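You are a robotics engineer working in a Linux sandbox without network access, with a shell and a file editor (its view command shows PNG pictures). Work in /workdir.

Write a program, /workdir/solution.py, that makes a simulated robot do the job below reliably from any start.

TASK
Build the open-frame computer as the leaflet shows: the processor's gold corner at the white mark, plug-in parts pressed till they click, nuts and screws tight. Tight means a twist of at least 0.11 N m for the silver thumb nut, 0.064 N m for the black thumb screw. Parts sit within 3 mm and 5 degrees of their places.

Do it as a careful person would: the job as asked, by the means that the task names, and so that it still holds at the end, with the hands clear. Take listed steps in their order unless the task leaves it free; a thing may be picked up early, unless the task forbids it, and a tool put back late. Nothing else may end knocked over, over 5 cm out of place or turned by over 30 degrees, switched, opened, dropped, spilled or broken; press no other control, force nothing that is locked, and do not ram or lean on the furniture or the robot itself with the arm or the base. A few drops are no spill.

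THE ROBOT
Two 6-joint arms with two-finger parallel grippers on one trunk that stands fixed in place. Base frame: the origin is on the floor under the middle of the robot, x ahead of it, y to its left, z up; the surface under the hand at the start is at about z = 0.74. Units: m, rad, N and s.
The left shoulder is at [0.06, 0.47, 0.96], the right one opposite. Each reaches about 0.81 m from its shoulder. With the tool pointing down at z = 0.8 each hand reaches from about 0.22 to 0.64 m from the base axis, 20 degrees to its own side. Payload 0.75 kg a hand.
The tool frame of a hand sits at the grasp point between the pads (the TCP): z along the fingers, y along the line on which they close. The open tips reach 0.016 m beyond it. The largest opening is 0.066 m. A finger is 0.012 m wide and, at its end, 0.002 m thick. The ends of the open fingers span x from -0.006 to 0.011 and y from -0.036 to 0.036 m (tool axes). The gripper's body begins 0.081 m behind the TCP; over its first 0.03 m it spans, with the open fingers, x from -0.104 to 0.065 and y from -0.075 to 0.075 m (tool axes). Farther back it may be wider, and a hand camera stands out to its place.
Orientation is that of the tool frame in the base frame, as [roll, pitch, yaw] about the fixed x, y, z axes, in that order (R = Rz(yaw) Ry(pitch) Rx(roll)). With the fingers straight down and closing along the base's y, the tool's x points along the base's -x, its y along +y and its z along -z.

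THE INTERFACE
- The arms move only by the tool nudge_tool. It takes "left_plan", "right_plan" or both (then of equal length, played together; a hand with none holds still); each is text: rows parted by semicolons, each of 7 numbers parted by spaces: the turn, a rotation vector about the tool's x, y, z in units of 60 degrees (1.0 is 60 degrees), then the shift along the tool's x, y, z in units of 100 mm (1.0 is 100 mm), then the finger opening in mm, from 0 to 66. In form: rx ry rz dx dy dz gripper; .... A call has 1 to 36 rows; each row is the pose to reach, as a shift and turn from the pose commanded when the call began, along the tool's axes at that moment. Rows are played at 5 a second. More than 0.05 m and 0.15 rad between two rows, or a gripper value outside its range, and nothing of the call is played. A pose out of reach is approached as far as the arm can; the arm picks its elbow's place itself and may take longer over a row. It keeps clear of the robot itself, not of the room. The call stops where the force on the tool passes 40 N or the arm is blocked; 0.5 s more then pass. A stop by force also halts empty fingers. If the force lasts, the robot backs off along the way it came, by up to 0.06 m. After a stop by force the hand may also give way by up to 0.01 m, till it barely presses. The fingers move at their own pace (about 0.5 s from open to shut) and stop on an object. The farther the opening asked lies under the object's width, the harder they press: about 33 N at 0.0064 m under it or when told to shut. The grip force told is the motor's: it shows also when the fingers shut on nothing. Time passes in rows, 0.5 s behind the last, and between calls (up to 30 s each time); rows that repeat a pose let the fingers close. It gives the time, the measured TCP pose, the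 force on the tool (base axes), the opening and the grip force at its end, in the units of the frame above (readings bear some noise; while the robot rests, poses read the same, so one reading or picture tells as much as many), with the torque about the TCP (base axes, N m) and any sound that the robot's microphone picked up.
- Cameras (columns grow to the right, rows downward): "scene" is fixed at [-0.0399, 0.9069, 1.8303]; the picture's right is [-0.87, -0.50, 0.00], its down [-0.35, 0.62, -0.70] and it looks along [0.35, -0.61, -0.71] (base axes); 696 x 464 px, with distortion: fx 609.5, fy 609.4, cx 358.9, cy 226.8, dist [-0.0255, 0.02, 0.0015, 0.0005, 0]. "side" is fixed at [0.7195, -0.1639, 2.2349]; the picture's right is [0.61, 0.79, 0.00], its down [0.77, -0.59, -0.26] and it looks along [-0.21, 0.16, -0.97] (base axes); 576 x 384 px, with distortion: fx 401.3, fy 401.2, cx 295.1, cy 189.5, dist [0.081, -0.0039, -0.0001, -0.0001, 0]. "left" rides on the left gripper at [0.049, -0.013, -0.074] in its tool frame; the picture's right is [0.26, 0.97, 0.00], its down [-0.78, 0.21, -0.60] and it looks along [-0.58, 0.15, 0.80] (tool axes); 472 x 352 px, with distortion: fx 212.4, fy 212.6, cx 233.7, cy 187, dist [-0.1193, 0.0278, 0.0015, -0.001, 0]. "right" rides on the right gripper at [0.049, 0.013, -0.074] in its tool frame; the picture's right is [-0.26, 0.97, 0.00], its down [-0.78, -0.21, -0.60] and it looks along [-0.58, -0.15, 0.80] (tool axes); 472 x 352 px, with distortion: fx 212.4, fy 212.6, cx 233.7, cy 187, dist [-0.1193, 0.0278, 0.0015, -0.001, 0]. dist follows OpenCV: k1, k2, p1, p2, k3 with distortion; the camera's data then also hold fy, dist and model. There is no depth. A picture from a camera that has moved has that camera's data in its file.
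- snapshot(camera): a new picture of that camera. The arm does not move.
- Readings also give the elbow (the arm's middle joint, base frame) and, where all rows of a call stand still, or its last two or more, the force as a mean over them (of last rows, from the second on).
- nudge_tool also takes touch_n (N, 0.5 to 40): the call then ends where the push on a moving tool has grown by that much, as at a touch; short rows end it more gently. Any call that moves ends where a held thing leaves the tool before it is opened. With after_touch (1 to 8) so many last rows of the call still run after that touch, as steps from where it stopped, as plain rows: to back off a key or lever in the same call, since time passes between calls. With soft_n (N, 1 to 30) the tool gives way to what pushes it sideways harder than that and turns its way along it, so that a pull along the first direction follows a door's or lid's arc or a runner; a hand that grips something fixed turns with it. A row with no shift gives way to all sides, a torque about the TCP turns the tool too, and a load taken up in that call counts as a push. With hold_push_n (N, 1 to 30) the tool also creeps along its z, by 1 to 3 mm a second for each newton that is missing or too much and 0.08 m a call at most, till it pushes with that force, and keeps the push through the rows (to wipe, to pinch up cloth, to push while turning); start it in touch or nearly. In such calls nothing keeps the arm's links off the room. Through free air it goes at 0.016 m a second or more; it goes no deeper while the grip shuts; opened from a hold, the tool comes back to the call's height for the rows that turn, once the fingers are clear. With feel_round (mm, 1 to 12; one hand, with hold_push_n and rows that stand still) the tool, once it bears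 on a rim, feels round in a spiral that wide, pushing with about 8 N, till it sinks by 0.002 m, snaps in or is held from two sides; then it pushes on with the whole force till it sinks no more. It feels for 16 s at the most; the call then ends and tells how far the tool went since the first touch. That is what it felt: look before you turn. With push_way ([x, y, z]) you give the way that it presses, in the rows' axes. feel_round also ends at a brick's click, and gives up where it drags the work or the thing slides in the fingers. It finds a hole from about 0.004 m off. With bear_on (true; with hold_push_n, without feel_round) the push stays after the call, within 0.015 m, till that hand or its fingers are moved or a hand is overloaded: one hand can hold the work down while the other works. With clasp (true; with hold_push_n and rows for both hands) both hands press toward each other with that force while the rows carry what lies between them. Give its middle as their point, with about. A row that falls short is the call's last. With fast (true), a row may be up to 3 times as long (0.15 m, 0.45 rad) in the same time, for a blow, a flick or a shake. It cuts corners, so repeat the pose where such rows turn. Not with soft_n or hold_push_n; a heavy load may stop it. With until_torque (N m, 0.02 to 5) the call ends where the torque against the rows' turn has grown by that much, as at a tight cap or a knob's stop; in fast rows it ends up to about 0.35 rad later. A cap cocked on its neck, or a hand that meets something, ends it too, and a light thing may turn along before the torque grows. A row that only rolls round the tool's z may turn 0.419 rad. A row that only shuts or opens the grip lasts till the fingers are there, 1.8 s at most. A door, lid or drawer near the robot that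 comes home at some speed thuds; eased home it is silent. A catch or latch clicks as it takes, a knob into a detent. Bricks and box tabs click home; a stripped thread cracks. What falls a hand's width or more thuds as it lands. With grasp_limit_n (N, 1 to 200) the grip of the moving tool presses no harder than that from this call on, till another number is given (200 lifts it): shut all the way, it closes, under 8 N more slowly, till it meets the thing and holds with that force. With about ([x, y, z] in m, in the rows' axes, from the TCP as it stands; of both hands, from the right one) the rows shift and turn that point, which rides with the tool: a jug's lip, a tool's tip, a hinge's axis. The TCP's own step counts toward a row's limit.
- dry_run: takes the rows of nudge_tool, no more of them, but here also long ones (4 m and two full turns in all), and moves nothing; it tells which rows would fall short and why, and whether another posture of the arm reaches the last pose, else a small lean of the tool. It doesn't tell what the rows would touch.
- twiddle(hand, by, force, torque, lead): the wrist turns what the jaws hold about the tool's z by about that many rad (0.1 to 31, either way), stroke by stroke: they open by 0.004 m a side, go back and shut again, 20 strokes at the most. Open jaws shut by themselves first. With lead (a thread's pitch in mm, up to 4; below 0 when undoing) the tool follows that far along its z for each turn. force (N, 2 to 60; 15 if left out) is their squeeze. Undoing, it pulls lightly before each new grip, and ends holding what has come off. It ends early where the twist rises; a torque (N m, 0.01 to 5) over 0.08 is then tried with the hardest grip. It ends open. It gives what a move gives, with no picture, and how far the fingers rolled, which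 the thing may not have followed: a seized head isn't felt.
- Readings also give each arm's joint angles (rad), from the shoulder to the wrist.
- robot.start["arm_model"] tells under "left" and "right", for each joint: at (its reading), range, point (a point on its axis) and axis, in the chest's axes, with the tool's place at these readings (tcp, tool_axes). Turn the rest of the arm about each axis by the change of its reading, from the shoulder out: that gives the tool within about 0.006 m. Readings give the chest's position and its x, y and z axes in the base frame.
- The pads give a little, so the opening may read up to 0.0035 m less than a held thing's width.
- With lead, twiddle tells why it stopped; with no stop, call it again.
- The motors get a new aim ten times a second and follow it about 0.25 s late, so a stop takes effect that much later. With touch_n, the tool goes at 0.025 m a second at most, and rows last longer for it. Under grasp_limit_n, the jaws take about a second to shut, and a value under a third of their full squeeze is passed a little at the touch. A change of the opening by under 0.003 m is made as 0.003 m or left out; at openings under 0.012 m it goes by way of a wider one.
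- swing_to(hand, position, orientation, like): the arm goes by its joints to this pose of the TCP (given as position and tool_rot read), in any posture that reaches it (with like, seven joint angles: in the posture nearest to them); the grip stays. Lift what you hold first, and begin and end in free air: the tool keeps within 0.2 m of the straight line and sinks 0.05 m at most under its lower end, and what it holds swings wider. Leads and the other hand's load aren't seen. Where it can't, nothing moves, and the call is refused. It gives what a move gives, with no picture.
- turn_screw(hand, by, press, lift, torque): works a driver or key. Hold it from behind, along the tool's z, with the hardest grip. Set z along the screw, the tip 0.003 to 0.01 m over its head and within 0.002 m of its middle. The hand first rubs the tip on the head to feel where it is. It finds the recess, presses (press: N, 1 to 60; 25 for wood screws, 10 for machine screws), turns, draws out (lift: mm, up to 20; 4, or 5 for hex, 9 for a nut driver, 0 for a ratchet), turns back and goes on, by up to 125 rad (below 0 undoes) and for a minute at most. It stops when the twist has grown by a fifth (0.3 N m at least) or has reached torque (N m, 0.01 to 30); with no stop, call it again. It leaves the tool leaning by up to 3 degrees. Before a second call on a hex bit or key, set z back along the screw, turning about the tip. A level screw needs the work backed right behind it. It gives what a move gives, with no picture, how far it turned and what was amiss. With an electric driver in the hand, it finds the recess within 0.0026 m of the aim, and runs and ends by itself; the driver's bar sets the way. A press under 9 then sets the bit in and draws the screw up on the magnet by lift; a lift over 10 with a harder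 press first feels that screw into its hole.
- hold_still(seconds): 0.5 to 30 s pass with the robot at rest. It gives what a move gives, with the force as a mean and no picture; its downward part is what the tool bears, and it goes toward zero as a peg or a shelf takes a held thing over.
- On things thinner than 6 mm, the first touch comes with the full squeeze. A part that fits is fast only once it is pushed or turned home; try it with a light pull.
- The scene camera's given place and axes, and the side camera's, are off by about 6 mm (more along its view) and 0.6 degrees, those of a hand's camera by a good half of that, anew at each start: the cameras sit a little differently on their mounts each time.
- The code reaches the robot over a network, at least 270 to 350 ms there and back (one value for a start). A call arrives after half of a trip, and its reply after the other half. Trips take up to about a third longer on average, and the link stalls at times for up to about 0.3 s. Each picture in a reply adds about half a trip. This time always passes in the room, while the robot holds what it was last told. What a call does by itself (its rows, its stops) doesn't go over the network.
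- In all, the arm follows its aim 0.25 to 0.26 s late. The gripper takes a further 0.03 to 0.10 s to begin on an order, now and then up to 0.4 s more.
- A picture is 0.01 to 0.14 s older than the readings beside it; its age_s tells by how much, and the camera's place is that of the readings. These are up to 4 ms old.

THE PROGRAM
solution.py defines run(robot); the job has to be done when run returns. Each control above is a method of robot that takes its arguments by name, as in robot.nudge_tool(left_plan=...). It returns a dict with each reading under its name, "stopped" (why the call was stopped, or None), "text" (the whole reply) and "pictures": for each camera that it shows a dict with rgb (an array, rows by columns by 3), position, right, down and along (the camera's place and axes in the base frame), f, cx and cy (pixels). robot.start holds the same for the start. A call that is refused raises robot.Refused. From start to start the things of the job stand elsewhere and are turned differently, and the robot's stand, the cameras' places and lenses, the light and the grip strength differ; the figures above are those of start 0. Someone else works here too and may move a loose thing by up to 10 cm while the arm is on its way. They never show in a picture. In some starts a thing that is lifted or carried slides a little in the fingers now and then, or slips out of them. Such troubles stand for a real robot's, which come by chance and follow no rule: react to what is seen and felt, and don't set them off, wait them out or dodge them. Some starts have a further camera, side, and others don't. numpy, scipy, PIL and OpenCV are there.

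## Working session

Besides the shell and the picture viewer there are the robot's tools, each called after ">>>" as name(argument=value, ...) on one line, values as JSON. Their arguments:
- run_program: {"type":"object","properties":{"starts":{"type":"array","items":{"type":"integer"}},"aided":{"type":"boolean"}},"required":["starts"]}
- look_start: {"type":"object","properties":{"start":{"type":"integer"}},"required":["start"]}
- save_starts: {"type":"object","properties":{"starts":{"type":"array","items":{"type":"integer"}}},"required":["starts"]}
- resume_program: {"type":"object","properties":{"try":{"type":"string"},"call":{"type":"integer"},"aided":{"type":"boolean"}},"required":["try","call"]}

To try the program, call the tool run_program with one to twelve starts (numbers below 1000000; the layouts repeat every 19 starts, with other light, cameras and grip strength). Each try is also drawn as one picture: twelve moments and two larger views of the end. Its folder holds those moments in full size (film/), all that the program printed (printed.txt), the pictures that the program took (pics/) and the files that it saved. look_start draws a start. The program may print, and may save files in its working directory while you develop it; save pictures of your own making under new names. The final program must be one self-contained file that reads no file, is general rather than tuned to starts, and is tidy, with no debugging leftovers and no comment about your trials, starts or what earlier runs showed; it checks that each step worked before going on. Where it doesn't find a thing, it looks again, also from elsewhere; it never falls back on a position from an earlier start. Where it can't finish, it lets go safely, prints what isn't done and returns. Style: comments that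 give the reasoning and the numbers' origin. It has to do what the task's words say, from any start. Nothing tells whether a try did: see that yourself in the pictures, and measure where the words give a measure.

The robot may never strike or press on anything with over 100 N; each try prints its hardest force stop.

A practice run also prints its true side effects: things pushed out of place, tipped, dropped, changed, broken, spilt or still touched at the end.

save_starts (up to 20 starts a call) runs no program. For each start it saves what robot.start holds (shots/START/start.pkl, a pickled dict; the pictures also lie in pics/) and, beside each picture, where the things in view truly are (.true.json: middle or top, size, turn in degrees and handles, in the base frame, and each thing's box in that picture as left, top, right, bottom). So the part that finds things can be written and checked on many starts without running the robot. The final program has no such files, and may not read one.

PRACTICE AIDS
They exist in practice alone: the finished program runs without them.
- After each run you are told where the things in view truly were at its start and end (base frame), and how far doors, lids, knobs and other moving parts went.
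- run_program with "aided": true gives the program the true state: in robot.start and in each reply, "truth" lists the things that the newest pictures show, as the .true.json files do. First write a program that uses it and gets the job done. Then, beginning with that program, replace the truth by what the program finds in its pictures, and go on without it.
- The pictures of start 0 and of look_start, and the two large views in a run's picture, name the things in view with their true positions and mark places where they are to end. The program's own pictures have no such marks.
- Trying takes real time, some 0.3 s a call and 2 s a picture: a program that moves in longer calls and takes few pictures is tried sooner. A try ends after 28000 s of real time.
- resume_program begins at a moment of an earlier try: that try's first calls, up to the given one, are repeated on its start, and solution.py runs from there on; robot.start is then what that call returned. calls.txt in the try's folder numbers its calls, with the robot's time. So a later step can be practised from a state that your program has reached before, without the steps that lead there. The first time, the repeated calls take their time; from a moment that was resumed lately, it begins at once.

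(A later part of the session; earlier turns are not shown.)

```bash
cd /workdir; cat src/i_find.py src/i_small.py
```

```text
# ----------------------------------------------------------------------------------------------
# Finding things.
# ----------------------------------------------------------------------------------------------

# Where each part stands in its holder, if it is there.
HOLDERS = {
    'processor': ('left tray', at(-115.4, 55.5, 14.4)), 'heat shield': ('left tray', at(-55, 55, 6)),
    'memory 1': ('left tray', at(-50, -40, 6)), 'memory 2': ('left tray', at(-50, -88, 6)),
    'disk': ('left tray', at(100, -75, 6)), 'socket frame': ('right tray', at(-50, 45, 14)),
    'sound card': ('right tray', at(20.1, -8.2, 7)), 'fan': ('left tray', at(10, 50, 6)),
    'cooler': ('left tray', at(114.5, 50, 6)), 'graphics card': ('right tray', at(90.6, 23.9, 7))}


@functools.cache
def as_sought(name):
    """A tray is plain grey and may be half covered, so it is sought together with the parts that stand in it."""
    if not name.endswith('tray'):
        return PARTS[name]
    solids = PARTS[name].shape.solids
    for other, (holder, T) in list(HOLDERS.items())[:7]:
        if holder == name:
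            solids = solids + placed(PARTS[other.rstrip(' 12')].shape.solids, T[:3, 3] / MM)
    return Part(Shape(solids))


class MAP:
    """A grid over the bench, for maps of heights above the table."""
    LOW, STEP, SHAPE = np.array([0.1, -0.7]), 3 * MM, (300, 467)

    @classmethod
    def cells(cls, points):
        cells = np.clip(np.rint((points[..., :2] - cls.LOW) / cls.STEP), 0, np.subtract(cls.SHAPE, 1)).astype(np.int32)
        return cells[..., 0], cells[..., 1]


def region_round(place, reach):
    """A rectangle round a place, as far as it is on the table and within reach."""
    return np.clip(np.array([place[:2] - reach, place[:2] + reach]), (0.18, -0.6), (0.82, 0.6))


def pushed(mm):
    """The doubt about something that may have slid on the table by about so much."""
    return spread(np.array([mm, mm, 0]), np.array([0, 0, mm / 4]))


Guess = collections.namedtuple('Guess', 'merit T belief')


class Finder(Mover):
    GOOD = 0.38  # the merit of a right guess is 0.4 to 0.75, that of a wrong one mostly under 0.35

    def evidence(self, views):
        return [Evidence(self.refresh(view)) for view in views]

    def heights(self, skip):
        """The height of the known things over each cell of the map."""
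        heights = np.zeros(MAP.SHAPE, np.float32)
        solids = [apply(thing.T, corners) for thing in self.things.values() if thing.found and thing is not skip
                  for corners in thing.part.shape.corners]
        for corners in sorted(solids, key=lambda corners: corners[:, 2].max()):
            cv2.fillConvexPoly(heights, cv2.convexHull(np.column_stack(MAP.cells(corners)[::-1])), corners[:, 2].max() - TABLE)
        return heights

    def map_clutter(self, views):
        """Marks where the pictures show something else than the table or a tray, such as a cable."""
        xy = MAP.LOW + np.moveaxis(np.indices(MAP.SHAPE), 0, -1) * MAP.STEP
        points, odd, seen = np.insert(xy, 2, TABLE, axis=2), 0, 0.1
        for e in self.evidence(views):
            pixels, depth = e.view.project(points)
            sight = e.view.inside(pixels) & (depth > 0.05) & (depth < e.view.lookup(e.depth, pixels) + 15 * MM)
            odd, seen = odd + sight * (e.view.lookup(e.known - e.anything, pixels) < -2), seen + sight
        self.clutter = (cv2.blur(odd / seen, (3, 3)) > 0.4).astype(np.float32)

    def oddness(self, thing):
        """From 0 to 2: how far a loose thing is from lying as it can, and how deep it is in something else."""
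        tilt = np.arccos(np.clip((thing.part.rests @ (thing.T @ thing.part.likes)[:, 2, :3].T).max(), -1, 1))
        points = apply(thing.T, thing.part.cloud)
        gaps = [points[:, 2] - TABLE, *(t.part.shape.gap(apply(inv(t.T), points))
                                        for t in self.things.values() if t.found and t is not thing)]
        return np.clip(tilt / (25 * DEG) - 0.3, 0, 1) + np.clip(abs(np.min(gaps)) / (6 * MM) - 0.5, 0, 1)

    def weigh(self, thing, evidence, T, cov, J=None, lying=True):
        """Tries a pose in the views that show most of it. Its merit is mainly the share of edges that fit."""
        before, shape = self.belief.saved(), thing.part.shape
        self.put(thing, T, cov, J)
        seen = np.array([e.score(shape, T[None])[1][0] for e in evidence])
        fits = [self.track(thing, evidence[k].view, 0.1) for k in np.argsort(-seen)[:3] if seen[k] >= 0.15 * seen.max()]
        gain, pixels = np.sum([e.score(shape, (e.T @ inv(self.refresh(e.view).T) @ thing.T)[None]) for e in evidence], 0)[:, 0]
        edges = sum(fit.quality * fit.weight for fit in fits) / (sum(fit.weight for fit in fits) + 10)
        merit = edges + 0.06 * gain / (pixels + 30) - (0.1 * self.oddness(thing) if thing.part.loose and lying else 0)
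        guess = Guess(merit, thing.T, self.belief.saved())
        self.belief.restore(before)
        thing.found = False
        return guess

    def guesses(self, thing, evidence, places, count=6):
        """Poses near these places, the best first."""
        part = thing.part
        if part.loose:
            yaws, cov = np.arange(0, 360, 15), spread(0.1 * part.shape.radius / MM + 1.5, 9)
        else:  # These stand flat on the table and roughly face the robot.
            yaws, cov = np.arange(-45, 46, 15), spread(np.array([20, 20, 0.3]), np.array([0.1, 0.1, 5]))
        found = sorted((search(part, evidence, place, count, yaws) for place in places), key=lambda poses: -poses[0][0])
        found = [[(score, T) for score, T in poses if part.loose or T[0, 0] > 0.6] for poses in found]
        poses = [T for rank, poses in enumerate(found) for _, T in poses[:max(1, count - 3 * rank)]]
        return sorted((self.weigh(thing, evidence, T, cov) for T in poses), key=lambda guess: -guess.merit)

    def adopt(self, thing, guess, least):
        if guess.merit > least:
            self.belief.restore(guess.belief)
            thing.found = True
        return thing.found

    def in_holder(self, thing):
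        holder, local = HOLDERS[thing.name]
        holder = self.things[holder]
        return holder.T @ local, spread(1.2, 1.5), lever(holder.T[:3, :3] @ local[:3, 3]) @ holder.J

    def track_fixed(self, thing, view):
        """The frame and the trays only stand on the table. One that is in plain view but does not fit has been pushed along."""
        fit = self.track(thing, view, 0.3)
        if fit.quality < 0.3 and fit.weight > 80:
            before = self.belief.saved()
            self.belief.loosen(thing.estimate, pushed(12))
            again = self.track(thing, view, 0.42)
            self.note('refit', thing.name, fit.quality, fit.weight, again.quality, change(fit.T, again.T)[:3] / MM)
            if again.quality <= 0.42:
                self.belief.restore(before)

    def glance(self, arm, *things):
        """A picture from where the hand is. The fixed things in it tell where that is; then the named things are fitted."""
        view = self.view(arm)
        for name in ('frame', 'left tray', 'right tray'):
            if self.things[name].found:
                self.track_fixed(self.things[name], view)
        view.fits = [self.track(thing, view) for thing in things]
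        return view

    def look(self, target, distance, elevations=(75, 60, 45), points=None, earlier=(), arms=None, skip=None):
        """Looks at a place with the hand that is better placed, and from another side than in the earlier views."""
        def price(cameras):
            ways = -cameras[:, :3, 2]
            return sum(2.5 * np.exp((ways @ -view.T[:3, 2] - 1) / 0.12) for view in earlier)

        arms = arms or sorted(self.arms, key=lambda arm: norm(arm.shoulder - target))
        for arm, farther in itertools.product(arms, (0, 0.04, 0.1)):
            if not arm.held:
                with contextlib.suppress(Trouble):
                    self.clear_for(arm, target)
                    self.go(arm, self.viewpoint(arm, target, distance + farther, elevations, points, price, skip), arm.OPEN)
                    return self.glance(arm)
        raise Trouble('no place to look from')

    def seek(self, thing, region, views=()):
        """Finds a loose thing: from afar, then from near by and from other sides until one pose clearly wins."""
        thing.found, views, part = False, list(views), thing.part
        distance = np.clip(0.115 + 1.5 * part.shape.radius, 0, 0.27)
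        low, high = np.array(region)
        spots = (low + (high - low) * share for share in itertools.cycle([(0.5, 0.5), (0.3, 0.8), (0.7, 0.2), (0.3, 0.2), (0.7, 0.8)]))
        for attempt in range(11):
            guesses, near = [], []
            if views:
                evidence = self.evidence(views[-4:])
                guesses = self.guesses(thing, evidence, seeds(part.shape, evidence, region, 3 if part.shape.radius > 0.03 else 5))
            if guesses:
                best = guesses[0]
                middle = apply(best.T, part.shape.centre)
                near = [view for view in views if hasattr(view, 'aim') and norm(view.aim - middle) < 0.02 + part.shape.radius / 2]
                rival = max((g.merit for g in guesses if apart(part, g.T, best.T) > 0.45), default=0)
                self.note('seek', thing.name, attempt, best.merit, rival, len(near), middle, best.T[2, :3])
                if near and best.merit - rival > (0.12, 0.06, 0)[min(len(near), 3) - 1] and self.adopt(thing, best, self.GOOD - 0.02 * len(near)):
                    return
            if guesses and best.merit > 0.2 and len(near) < 3:
                # While the hand goes there, the guess stands in as an obstacle.
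                self.put(thing, best.T, spread(5, 5))
                points = apply(best.T, part.cloud[::7])
                views.append(self.look(middle, distance, points=points[points[:, 2] > middle[2]], earlier=near, skip=thing))
                views[-1].aim, thing.found = middle, False
            else:
                views.append(self.look(np.r_[next(spots), TABLE], 0.27, (80, 65), earlier=views[-2:]))
        raise Trouble(f'the {thing.kind} was not found')

    def find_fixed(self, name, region, views, least):
        thing = self.things[name]
        for attempt in range(4):
            evidence = self.evidence(views[-4:])
            thing.part = as_sought(name)
            guesses = self.guesses(thing, evidence, seeds(thing.part.shape, evidence, region, 2), 5)
            thing.part = PARTS[name]
            if guesses and self.adopt(thing, guesses[0], least):
                return
            views.append(self.look(np.r_[np.mean(region, 0), TABLE], 0.36, (70, 55), earlier=views[-2:]))
        raise Trouble(f'the {name} was not found')


# ----------------------------------------------------------------------------------------------
# Nuts and screws are too small and too plain for a search by colour. They are spotted as marks on
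# the bare table or tray, and then every way that they can lie is tried in close pictures.
# ----------------------------------------------------------------------------------------------

def blurred(image, sigma):
    return cv2.GaussianBlur(image.astype(np.float32), (0, 0), sigma)


def square(half):
    return np.stack(np.meshgrid(*[np.arange(-half, half + 1.0)] * 2), -1)


def lies(kind, step):
    """Turns of a nut or screw, about step degrees apart. A nut may also lean on an edge, or rest on its cone."""
    tilts = (0, 16, 47, 90, 180) if kind == 'nut' else (0, 90, 180)
    return np.array([rz(yaw) @ ry(tilt) for tilt in tilts
                     for yaw in np.linspace(0, 360, max(1, int(360 * np.sin(tilt * DEG) / step)), endpoint=False)])


class Match:
    """How well a nut or screw fits one picture, for each of some turns and each shift of up to 11 pixels round a place."""
    SHIFT, HALF = 11, 28

    def __init__(self, thing, evidence, place, turns):
        view, shape = evidence.view, thing.part.shape
        pixel, depth = view.project(place)
        self.view, self.pixel, self.scale = view, pixel, view.f / depth * MM
        shiny, dark = self.signs(thing.kind, evidence, square(self.HALF + self.SHIFT) + pixel.round())
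        shifts = square(self.SHIFT).reshape(-1, 2) / self.scale * MM @ view.T[:3, :2].T
        patch = square(self.HALF) + pixel.round()
        rays = view.rays(patch)
        # The camera's own place is only good to about 1.5 mm.
        slack = -0.03 * ((square(4) / self.scale / 1.5) ** 2).sum(-1)
        self.scores = []
        for R in turns:
            view.scene[thing.name] = shape, pose(R, place - R @ thing.part.centre)
            far, _, material, normal = view.cast(patch, {thing.name: view.scene[thing.name]})
            area = (far < view.lookup(evidence.depth, patch) + 12 * MM) / self.scale ** 2
            # Metal only stands out where it mirrors what is overhead, not where it mirrors the ground.
            sky = 0.5 + 0.5 * (rays - 2 * (rays * normal).sum(-1, keepdims=True) * normal)[..., 2] / np.linalg.norm(rays, axis=-1)
            score = sum(cv2.matchTemplate(np.float32(sign), np.float32(weight * (material == MATERIAL[name])), cv2.TM_CCORR)
                        for sign, weight, name in ((shiny, area * sky, 'metal'), (dark, area, 'black')))
            edges = Edges(view, thing.name, view.scene[thing.name][1], 0.7)
            if edges.count >= 8:
                edges.weight = np.maximum(edges.weight, 0.7)
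                score += edges.score(np.c_[shifts, 0 * shifts]).reshape(score.shape) / (edges.weight.sum() + 5)
            self.scores.append(grey_dilation(score, structure=slack, mode='nearest'))
        del view.scene[thing.name]

    def signs(self, kind, evidence, pixels):
        """What a square mm of metal, and one of black, adds to the score at these pixels (weights set on close pictures).

        The ends of a nut are told by the dark spot of its hole, those of a screw by the bright streak of its stem.
        """
        light, metal, black = (self.view.lookup(plane, pixels) for plane in (
            self.view.image[..., 0], evidence.gain(MATERIAL['metal']), evidence.gain(MATERIAL['black'])))
        disc = cv2.getStructuringElement(cv2.MORPH_ELLIPSE, (int(6.5 * self.scale) | 1,) * 2)
        if kind == 'nut':
            return 1e-3 * metal, 0.07 * (np.minimum(cv2.morphologyEx(light, cv2.MORPH_BLACKHAT, disc), 0.7) - 0.2)
        return 2e-3 * metal + 0.017 * np.minimum(cv2.morphologyEx(light, cv2.MORPH_TOPHAT, disc), 0.8), 4e-4 * black

    def at(self, turn_index, places):
        cells = np.float32(self.view.project(places)[0] - self.pixel + self.SHIFT)
        return cv2.remap(self.scores[turn_index], cells[None], None, cv2.INTER_LINEAR)[0]


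class Surveyor(Finder):
    SMALL_GOOD = 0.3  # a nut or screw scores 0.35 to 0.9 in close pictures, a bare place under 0.25

    def ground(self, thing):
        """The map of heights, without pins and the like."""
        return cv2.medianBlur(self.heights(thing), 5)

    def marks(self, thing, evidence, region, count):
        """Places where the ground differs from the ground round it: darker for a screw, brighter or in hue for a nut."""
        step = 1.5 * MM
        xy = np.stack(np.meshgrid(*(np.arange(a, b, step) for a, b in zip(*region))), -1)
        height, heat, sights = self.ground(thing)[MAP.cells(xy)], 0, 0.5
        for e in evidence:
            pixels, depth = e.view.project(np.dstack([xy, TABLE + height]))
            image = cv2.remap(e.image, np.float32(pixels), None, cv2.INTER_LINEAR)
            sight = e.view.inside(pixels) & (depth > 0.04) & (depth < e.view.lookup(e.depth, pixels) + 5 * MM)
            odd, plain = np.zeros(height.shape), np.zeros(height.shape)
            for level in (0, 6, 17.5):  # the table, a tray, and the screws' block or the board
                flat = weight = cv2.erode(np.uint8(sight & (np.abs(height / MM - level) < 2)), np.ones((3, 3)))
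                for _ in range(2):
                    off = image - blurred(image * weight[..., None], 10) / (blurred(weight, 10)[..., None] + 1e-6)
                    weight = flat * np.exp(-(off ** 2).sum(-1) / 0.1)
                sign = (np.maximum(off[..., 0], 0) + 1.5 * np.linalg.norm(off[..., 1:], axis=-1) - 0.08 if thing.kind == 'nut'
                        else -off[..., 0] - 0.15)
                odd, plain = odd + flat * np.clip(sign, 0, 0.45), plain + flat
            spot = blurred(odd, 3.3) / np.maximum(blurred(plain, 3.3), 0.5) - 0.8 * blurred(odd, 10) / np.maximum(blurred(plain, 10), 0.3)
            # The part's middle is some 7 mm up, so it shows against the ground behind it.
            behind = np.float32((xy + (xy - e.T[:2, 3]) * 7 * MM / (e.T[2, 3] - TABLE) - xy[0, 0]) / step)
            seen = cv2.remap(np.minimum(2 * blurred(plain, 3.3), 1), behind, None, cv2.INTER_LINEAR)
            heat, sights = heat + cv2.remap(spot, behind, None, cv2.INTER_LINEAR) * seen, sights + seen
        heat = np.float32(heat / sights)
        peaks = (heat >= cv2.dilate(heat, np.ones((11, 11)))) & (heat > 0.01)
        return np.dstack([xy, TABLE + height + 7 * MM])[peaks][np.argsort(-heat[peaks])[:count]]

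    def ranking(self, thing, matches, place, turns):
        """For each turn the best score and pose within 7 mm of a place, resting on the ground; the best first."""
        xy, ground = square(10).reshape(-1, 2) * 0.7 * MM + place[:2], self.ground(thing)
        levels = np.concatenate([spread_by(ground, np.ones((3, 3)))[MAP.cells(xy)] for spread_by in (cv2.erode, cv2.dilate)])
        points = thing.part.shape.points - thing.part.centre
        thick, ranked = np.linalg.norm(points[:, :2], axis=1) > 3 * MM, []
        for k, R in enumerate(turns):
            # A screw's stem may reach down into a hole.
            places = np.c_[np.r_[xy, xy], TABLE + np.maximum(levels - (points[thick] @ R[2]).min(), -(points @ R[2]).min())]
            scores = np.mean([match.at(k, places) for match in matches], 0) - 0.04 * (R[2, 2] < -0.9)
            ranked.append((scores.max(), pose(R, places[scores.argmax()] - R @ thing.part.centre)))
        return sorted(ranked, key=lambda entry: -entry[0])

    def likely_places(self, thing, views, region):
        """Scores and rough poses at the marks in a region, the best first."""
        evidence, turns, found = self.evidence(views), lies(thing.kind, 45), []
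        for place in self.marks(thing, evidence, region, 8 if thing.kind == 'nut' else 5):
            sights = [e for e in evidence if e.at(place[None], np.zeros(1, int))[2][0]]
            sights = sorted(sights, key=lambda e: norm(e.T[:3, 3] - place))[:2]
            if sights:
                found.append(self.ranking(thing, [Match(thing, e, place, turns) for e in sights], place, turns)[0])
        self.note('marks', thing.name, *[np.r_[score * 100, T[:2, 3] * 1e3] for score, T in found])
        return sorted(found, key=lambda entry: -entry[0])

    def inspect(self, thing, place):
        """Looks closely at a place, from above and then from the sides, until one way of lying clearly wins."""
        thing.found, turns, evidence, matches = False, lies(thing.kind, 12), [], []
        for margin in (np.inf, 0.2, 0.12, 0.06, 0):
            views = [e.view for e in evidence]
            evidence += self.evidence([self.look(place, 0.125, (60, 45, 75) if views else (85, 75, 60), place[None], views)])
            matches.append(Match(thing, evidence[-1], place, turns))
            ranked = self.ranking(thing, matches, place, turns)
            score, T = ranked[0]
            place = apply(T, thing.part.centre)
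            rival = next(s for s, other in ranked if other[:3, 2] @ T[:3, 2] < 0.8)
            self.note('inspect', thing.name, score, rival, place * 1e3, T[:3, 2])
            if score < self.SMALL_GOOD - 0.1 * (not views):
                return False
            if score - rival >= margin:
                break
        about = lever(T[:3, 3] - place)
        doubt = about @ spread(np.array([2, 2, 1]), np.array([3, 3, 6])) @ about.T
        return self.adopt(thing, self.weigh(thing, evidence, T, doubt, lying=False), -np.inf)

    def sweep(self, region):
        """Views from 0.19 m that cover a region between them."""
        counts = np.ceil((region[1] - region[0]) / (0.18, 0.13)).astype(int)
        views = []
        for cell in np.ndindex(*counts):
            with contextlib.suppress(Trouble):
                place = np.r_[region[0] + (region[1] - region[0]) * (cell + np.array(0.5)) / counts, TABLE + 6 * MM]
                views.append(self.look(place, 0.19, (80, 65), earlier=views[-1:]))
        return views

    def seek_small(self, thing, region):
        thing.found = False
        for score, T in self.likely_places(thing, self.sweep(region), region)[:3]:
            if score > self.SMALL_GOOD / 2 and self.inspect(thing, apply(T, thing.part.centre)):
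                return
        raise Trouble(f'the {thing.kind} was not found')

    def home_region(self, thing):
        """Round the holder that a part belongs to, as far as it may have tumbled."""
        holder, local = HOLDERS.get(thing.name, ('right tray', at(-135, 0, 0)))
        return region_round((self.things[holder].T @ local)[:3, 3], (0.2, 0.2) if thing.name in HOLDERS else (0.085, 0.19))

    def find(self, thing):
        """Seeks a thing round where it last was, then where it belongs, then farther and farther afield."""
        last, home = thing.centre, self.home_region(thing)
        regions = [home, region_round(np.mean(home, 0), (0.22, 0.3))]
        if last[2] > TABLE:
            regions.insert(0, region_round(last, (0.13, 0.13)))
            regions.append(region_round(last, (0.25, 0.3)))
        for region in regions:
            with contextlib.suppress(Trouble):
                return self.seek_small(thing, region) if thing.part.round else self.seek(thing, region)
        raise Trouble(f'the {thing.kind} was not found')

    def confirm(self, thing, view):
        """Makes sure that a view shows a thing where it is believed to be."""
        if thing.part.round:
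            thing.found = False
            match = Match(thing, self.evidence([view])[0], thing.centre, [thing.T[:3, :3]])
            quality = match.at(0, thing.centre + np.insert(square(3).reshape(-1, 2), 2, 0, axis=1) * MM).max()
            thing.found = quality > 0.22
            if thing.found:
                self.track(thing, view)
        else:
            quality = self.track(thing, view, 0.25).quality
            thing.found = quality > 0.25
        self.note('confirm', thing.name, quality)
        if not thing.found:
            raise Trouble(f'the {thing.kind} is not where it was')

    def survey(self):
        """Looks over the bench from above the tallest thing, and finds everything on it."""
        views = {arm: [self.view(arm, self.link.start['pictures'][arm.side])] for arm in self.arms}
        for arm in self.arms:
            self.track_fingers(views[arm][0])
            views[arm].append(self.look(np.array([0.41, 0.06 * arm.sign, TABLE]), 0.36, (70, 60), arms=[arm]))
            self.track_fingers(views[arm][1])
            if arm.side == 'left':
                self.find_fixed('frame', ((0.25, -0.25), (0.6, 0.25)), views[arm], 0.5)
            middle = self.things['frame'].centre[:2]
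            for shift, distance, elevations in (((0, 0.31), 0.36, (80, 70)), ((0.17, 0.33), 0.34, (65, 55))):
                views[arm].append(self.look(np.r_[middle + shift * np.array([1, arm.sign]), TABLE], distance, elevations, arms=[arm]))
            beside = middle + [0, 0.31 * arm.sign]
            self.find_fixed(arm.side + ' tray', (beside - 0.15, beside + 0.15), views[arm], 0.42)
            evidence = self.evidence(views[arm][1:])
            for name, (holder, _) in HOLDERS.items():
                if holder == arm.side + ' tray':
                    self.adopt(self.things[name], self.weigh(self.things[name], evidence, *self.in_holder(self.things[name])), 0.22)
        left, right = self.arms
        for name, region, arm, least in (('leaflet', ((0.6, -0.5), (0.9, 0.1)), right, 0.8), ('cloth', ((0.6, -0.1), (0.95, 0.5)), left, 0.2)):
            with contextlib.suppress(Trouble):
                self.find_fixed(name, region, views[arm][:], least)
        for thing in sorted(self.things.values(), key=lambda thing: -thing.part.shape.radius):
            if thing.name in HOLDERS and not thing.found:
                with contextlib.suppress(Trouble):
                    self.seek(thing, self.home_region(thing), views[self.arms[HOLDERS[thing.name][0] == 'right tray']])
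        self.map_clutter(views[left][1:] + views[right][1:])
        self.floor = TABLE
        # For now it is enough to know roughly where the nuts and screws are, so that the fingers keep off them.
        region = self.home_region(self.things['nut 1'])
        views = self.sweep(region)
        for kind in ('screw', 'nut'):
            for number, (score, T) in zip('12', self.likely_places(self.things[kind + ' 1'], views, region)):
                if score > self.SMALL_GOOD:
                    self.put(self.things[f'{kind} {number}'], T, spread(3, 10))
```

```bash
cd /workdir; cat src/j_hand.py
```

```text
# ----------------------------------------------------------------------------------------------
# Choosing grips. A part that lies the wrong way up or too far off is set down once or twice on
# its way, and taken anew.
# ----------------------------------------------------------------------------------------------

Leg = collections.namedtuple('Leg', 'cost arm grip opening goal last')
BACK = 45 * MM  # a hand comes and leaves along its fingers by this much


def backed(hand, distance):
    return hand @ pose(p=-Z * distance)


class Planner(Surveyor):
    SET_DOWN = 3.0  # the price of one more grip; leaning the hand by 40 degrees costs 1

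    @staticmethod
    def reach_costs(arm, hands):
        """A price for each pose of the hand, by reach alone. A level hand is clumsier than one that points down."""
        costs = np.full(hands.shape[:-2], np.inf)
        lowest = (hands[..., 2, :3] @ np.vstack([BODY.outline, TIP]).T).min(-1) + hands[..., 2, 3]
        able = (lowest > TABLE - MM) & (np.linalg.norm(apply(hands, -Z * arm.HAND) - arm.shoulder, axis=-1) < 0.62)
        hands = hands[able]
        costs[able] = (sum(effort(arm.joints_for(h)) for h in (hands, backed(hands, BACK), moved(hands, Z * BACK))) / 3
                       + 2 * np.maximum(hands[:, 2, 2] + 0.5, 0))
        return costs

    def grip_room(self, arm, hand, width, obstacles, margins):
        """The widest of some openings that fits at a grip, and the room that it leaves."""
        q = arm.joints_for(np.array([backed(hand, d) for d in (0, 8 * MM, 20 * MM, BACK)]))
        rooms = [(self.hand_room(arm, q, opening, obstacles).min(), opening)
                 for opening in np.minimum(width + 2 * MM * np.array(margins), arm.OPEN)]
        return max(rooms, key=lambda r: min(r[0], 3 * MM) + 0.1 * r[1])

    def spots(self, thing, count=500):
        """Random poses in which a part can stand on a bare, flat piece of the table or of a tray."""
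        part, heights = thing.part, self.heights(thing)
        window = np.ones((7, 7), np.uint8)
        high = cv2.dilate(np.maximum(heights, self.clutter), window)
        low = cv2.erode(heights, window)
        turns = np.array([aligning(up, Z) for up in part.stands])
        R = rz(RANDOM.uniform(0, 360, 12 * count)) @ turns[RANDOM.integers(len(turns), size=12 * count)]
        xy = RANDOM.uniform((0.24, -0.52), (0.68, 0.52), (len(R), 2))
        poses = resting(part.shape, R, xy, 0)
        under = MAP.cells(apply(poses, part.cloud[::max(1, len(part.cloud) // 120)]))
        top, bottom = high[under].max(1), low[under].min(1)
        flat = (top - bottom < 1.5 * MM) & (top < 8 * MM)
        return moved(poses[flat], top[flat, None] * Z)[:count]

    def chain(self, thing, goals, spots):
        """The first leg of the cheapest way to one of the goals, if need be by way of some of the spots."""
        part, poses = thing.part, np.concatenate([thing.T[None], spots, goals])
        ways = [(arm, grip) for arm in self.arms for grip in part.grips]
        if thing.arm:
            ways.append((thing.arm, Grip(*[inv(thing.estimate.value)] * 2, thing.arm.width, 0)))
        take, give = (np.hstack([self.reach_costs(arm, poses[:, None] @ np.array([grip[side] for _, grip in group]))
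                                 for arm, group in itertools.groupby(ways, lambda way: way[0])]) for side in (0, 1))
        take += [grip.price for _, grip in ways]
        give[0] = np.inf
        give[1:1 + len(spots)] += self.SET_DOWN + np.linalg.norm(spots[:, :3, 3] - poses[0, :3, 3], axis=1)[:, None]
        openings, tested = {}, set()
        if thing.arm:
            take[0], take[1:, -1], take[0, -1] = np.inf, np.inf, 0
            tested.add((0, 0, len(ways) - 1))
        obstacles = self.obstacles(thing.arm or self.arms[0], [thing], other=False)

        # Room is costly to test, so it is only tested along the chain that looks best, until one has passed.
        for _ in range(900):
            left = np.where(np.arange(len(poses)) > len(spots), 0, np.inf)
            for _ in range(3 if len(spots) else 0):
                left = np.minimum(left, (take + (give + left[:, None]).min(0)).min(1))
            onward = (give + left[:, None]).min(0)
            cost, stops, p = (take[0] + onward).min(), [], 0
            if cost == np.inf:
                break
            while p <= len(spots):
                k = np.argmin(take[p] + onward)
                stops += [(0, p, k), (1, p := np.argmin(give[:, k] + left), k)]
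            if tested.issuperset(stops):
                _, p, k = stops[1]
                return Leg(cost, *ways[k], openings.get((0, k)), poses[p], p > len(spots))
            for giving, p, k in set(stops) - tested:
                arm, grip = ways[k]
                hand = poses[p] @ grip[giving]
                if giving:
                    room = min(self.grip_room(arm, hand, grip.width, obstacles, [margin])[0] for margin in (0, 4))
                else:
                    room, openings[p, k] = self.grip_room(arm, hand, grip.width, obstacles + [(part.shape, poses[p])], (10, 7, 5))
                (take, give)[giving][p, k] += np.exp(-room / (2 * MM)) if room > -MM else np.inf
                tested.add((giving, p, k))
        return Leg(np.inf, *[None] * 5)

    def plan(self, thing, goals):
        leg = self.chain(thing, goals, goals[:0])
        for _ in range(3):
            if leg.cost > self.SET_DOWN + 2 and thing.part.stands:
                leg = min(leg, self.chain(thing, goals, self.spots(thing)), key=lambda leg: leg.cost)
            if leg.arm:
                return leg
        raise Trouble(f'no way to take the {thing.kind} to its place')

    def best_hand(self, hands, prices, width, skip=()):
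        """The arm that is best placed for one of these poses of the hand, and which one."""
        obstacles = self.obstacles(self.arms[0], skip, other=False)
        costs = np.array([self.reach_costs(arm, hands) + prices + 0.05 * travel(arm.q, arm.joints_for(hands)) for arm in self.arms])
        for a, k in zip(*np.unravel_index(np.argsort(costs, axis=None)[:np.isfinite(costs).sum()], costs.shape)):
            if self.grip_room(self.arms[a], hands[k], width, obstacles, [0])[0] > 0:
                return self.arms[a], k
        raise Trouble('no hand can reach there')


# ----------------------------------------------------------------------------------------------
# Taking a part, and setting it down.
# ----------------------------------------------------------------------------------------------

class Handler(Planner):
    def settle(self, arm, wanted, things, sideways, upward, tries=5):
        """Brings the hand to the pose wanted(), which gets better known with each look at these things.

        Each wobble leaves the joints a little elsewhere, by some 0.5 mm sideways and 2 mm in height.
        """
        seen = None
        for attempt in range(tries):
            self.slide(arm, wanted(), wobble=1.6)
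            if norm((arm.hand - wanted())[:3, 3]) > 14 * MM:
                break
            arm.resync(0.8 / (attempt + 1))
            if seen is None or norm(arm.hand[:3, 3] - seen) > 4 * MM:
                view, seen = self.glance(arm, *things), arm.hand[:3, 3]
                self.note('fits', [(fit.quality, fit.weight) for fit in view.fits])
            off = change(arm.hand, wanted())
            self.note('settle', off[:3] / MM, off[3:] / DEG)
            if max((norm(off[:2]) + 0.02 * norm(off[3:])) / sideways, abs(off[2]) / upward) < 1 + 0.15 * attempt:
                return
        if norm((arm.hand - wanted())[:3, 3]) > max(2.5 * MM, 2 * upward):
            raise Trouble('something is in the way of the hand')

    def push(self, arm, hand, forces, point, wobble=1.2):
        """Aims at a pose and leans down beyond it, so that the soft joints give these forces (one a row) through a point."""
        forces = -Z * np.array(forces, float)[:, None]
        q = np.broadcast_to(arm.joints_for(hand), (len(forces), 6))
        wrenches = np.c_[forces, np.cross(point - arm.hand[:3, 3], forces)]
        rows = q - arm.sag(q[-1]) + wrenches @ arm.jacobian(q[-1]) * arm.GIVE
        arm.play(arm.wobbling(rows, wobble, 4))

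    def fingers_to(self, arm, opening, rows=2):
        arm.play([arm.ik(arm.command)] * rows, opening)

    def approach(self, arm, thing, grip, opening):
        """Puts the open fingers round a thing, guided by the hand's own camera."""
        self.clear_for(arm, thing.T[:3, 3])
        self.go(arm, arm.joints_for(backed(thing.T @ grip, BACK)), arm.OPEN)
        self.confirm(thing, self.glance(arm))
        arm.opening = opening
        depth = TIP[2] - apply(inv(grip), thing.part.cloud)[:, 2].clip(-0.01).min()
        self.settle(arm, lambda: backed(thing.T @ grip, depth + 5 * MM), [thing], 2.5 * MM, 5 * MM, 2)
        self.settle(arm, lambda: thing.T @ grip, [thing], 1.2 * MM, max(0.8 * MM, depth / 6), 7)

    def pick(self, thing, leg):
        arm, grip = leg.arm, leg.grip
        self.approach(arm, thing, grip.hand, leg.opening)
        self.fingers_to(arm, max(grip.width - 12 * MM, 0), 4)
        self.note('shut', arm.width * 1e3, grip.width * 1e3)
        self.check_grip(arm, grip.width)
        self.attach(thing, arm, grip.hand)
        if grip.carried is grip.hand:
            self.slide(arm, moved(arm.hand, Z * self.lift(thing)), 10 * MM)
            self.loosen_grip(thing)
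            self.glance(arm, thing)
        else:
            self.hoist(thing, grip)
        self.note('lifted', arm.width * 1e3, change(inv(grip.carried), thing.estimate.value) / np.repeat([MM, DEG], 3))
        self.check_grip(arm, grip.width)

    @staticmethod
    def check_grip(arm, width):
        """The pads give, so the opening reads 1 to 3.5 mm less than what they hold."""
        if not -5.5 * MM < arm.width - width < 3.5 * MM:
            raise Trouble('the fingers do not hold the part')

    def lift(self, thing):
        """How far a thing has to rise to be free of what is round it."""
        heights = np.arange(20, 65, 5) * MM
        points = apply(moved(thing.T, heights[:, None] * Z), thing.part.cloud)
        rooms = self.room(points, 0, self.obstacles(thing.arm, other=False))
        return heights[np.argmax(np.minimum(rooms, 12 * MM))]

    def hoist(self, thing, grip):
        """Draws one end of a part straight up till it dangles, with the fingers pointing down as far as they can."""
        arm = thing.arm
        length = np.ptp(thing.part.shape.outline @ grip.carried[:3, 2])
        self.slide(arm, moved(arm.hand, Z * 25 * MM), 10 * MM)
        tip, upright = np.r_[arm.tip[:2], TABLE + length + 45 * MM], turn_of(aligning(arm.hand[:3, 2], -Z))
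        share, shift = (a.ravel() for a in np.meshgrid(np.linspace(0, 1, 9), np.arange(0, 0.25, 0.01)))
        inward = unit((arm.shoulder - tip) * [1, 1, 0]) * shift[:, None]
        q = arm.joints_for(pose(turn(share[:, None] * upright) @ arm.hand[:3, :3], tip + inward) @ pose(p=-TIP))
        path = self.through([arm.q, q[np.argmin(effort(q) - 3 * share + shift / 0.08 + 0.3 * travel(arm.q, q))]])
        self.follow(arm, path, 14 * MM)
        self.find_swing(thing, grip.carried, np.arange(-90, 91, 12))

    def find_swing(self, thing, grip, angles):
        """Finds how far a thing has swung about the line between the pads."""
        arm = thing.arm
        self.detach(arm)
        thing.found = False
        evidence = self.evidence([self.glance(arm)])
        poses = np.array([turned(arm.hand @ inv(grip), arm.hand[:3, 1] * angle * DEG, apply(arm.hand, TIP * 0.7)) for angle in angles])
        guesses = []
        for T in poses[np.argsort(-evidence[0].score(thing.part.shape, poses)[0])[:6]]:
            about = lever(T[:3, 3] - arm.tip) @ both(arm.hand[:3, :3])
            guesses.append(self.weigh(thing, evidence, T, about @ spread(np.array([3, 1, 3]), np.array([2, 8, 2])) @ about.T,
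                                      lever(T[:3, 3] - arm.hand[:3, 3]) @ arm.errors(arm.q), lying=False))
        self.note('swing', [(g.merit, change(arm.hand @ inv(grip), g.T)[3:] @ arm.hand[:3, 1] / DEG) for g in guesses])
        self.adopt(thing, max(guesses, key=lambda guess: guess.merit), -np.inf)
        self.attach(thing, arm, grip)

    def attach(self, thing, arm, grip):
        """From here on the thing rides with the hand. Shutting has turned its faces to the pads and centred it."""
        hand, T = arm.hand, thing.T
        J = both(hand[:3, :3].T) @ (thing.J - lever(T[:3, 3] - hand[:3, 3]) @ arm.errors(arm.q))
        local = inv(hand) @ T
        face = (local @ grip)[:3, 1]
        local = turned(local, turn_of(aligning(face, Y)), np.zeros(3))
        local = moved(local, -Y * (local @ grip)[1, 3])
        about = lever(local[:3, 3])
        keep = about @ np.diag([1, 0, 1, 0, 1, 0]) @ np.linalg.inv(about)
        self.belief.redefine(thing.estimate, local, keep @ J, about @ spread(np.array([1, 0.8, 1]), np.array([1.2, 3, 1.2])) @ about.T)
        thing.arm, arm.held = arm, thing

    def loosen_grip(self, thing, size=1.0):
        """A thing may have slid between the pads, or swung about them."""
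        about = lever(thing.estimate.value[:3, 3] - TIP / 2)
        self.belief.loosen(thing.estimate, about @ spread(np.array([1, 0.1, 1]) * size, np.array([0.2, 3, 0.2]) * size) @ about.T)

    def detach(self, arm):
        thing = arm.held
        self.put(thing, thing.T, spread(1.5, 2), thing.J)
        thing.arm = arm.held = None

    def hand_for(self, arm, T):
        """The hand's pose that puts what it holds at T."""
        return T @ inv(arm.held.estimate.value)

    def release(self, arm):
        """Opens by 4 mm a side and backs off."""
        self.fingers_to(arm, min(arm.width + 9 * MM, arm.OPEN))
        if arm.held:
            self.detach(arm)
        self.slide(arm, backed(arm.hand, BACK))

    def set_down(self, thing, leg):
        arm = thing.arm
        self.clear_for(arm, leg.goal[:3, 3])
        self.go(arm, arm.joints_for(self.hand_for(arm, moved(leg.goal, Z * 30 * MM))))
        self.loosen_grip(thing, 2)
        self.glance(arm, thing)
        self.settle(arm, lambda: self.hand_for(arm, moved(leg.goal, Z * 8 * MM)), [thing], 4 * MM, 5 * MM, 3)
        self.push(arm, self.hand_for(arm, leg.goal), [0, 0, 1, 2, 3], apply(thing.T, thing.part.centre))
        self.push(arm, arm.hand, [1.5], apply(thing.T, thing.part.centre))
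        self.release(arm)
        self.belief.loosen(thing.estimate, spread(3, 4))
        self.confirm(thing, self.glance(arm))
```

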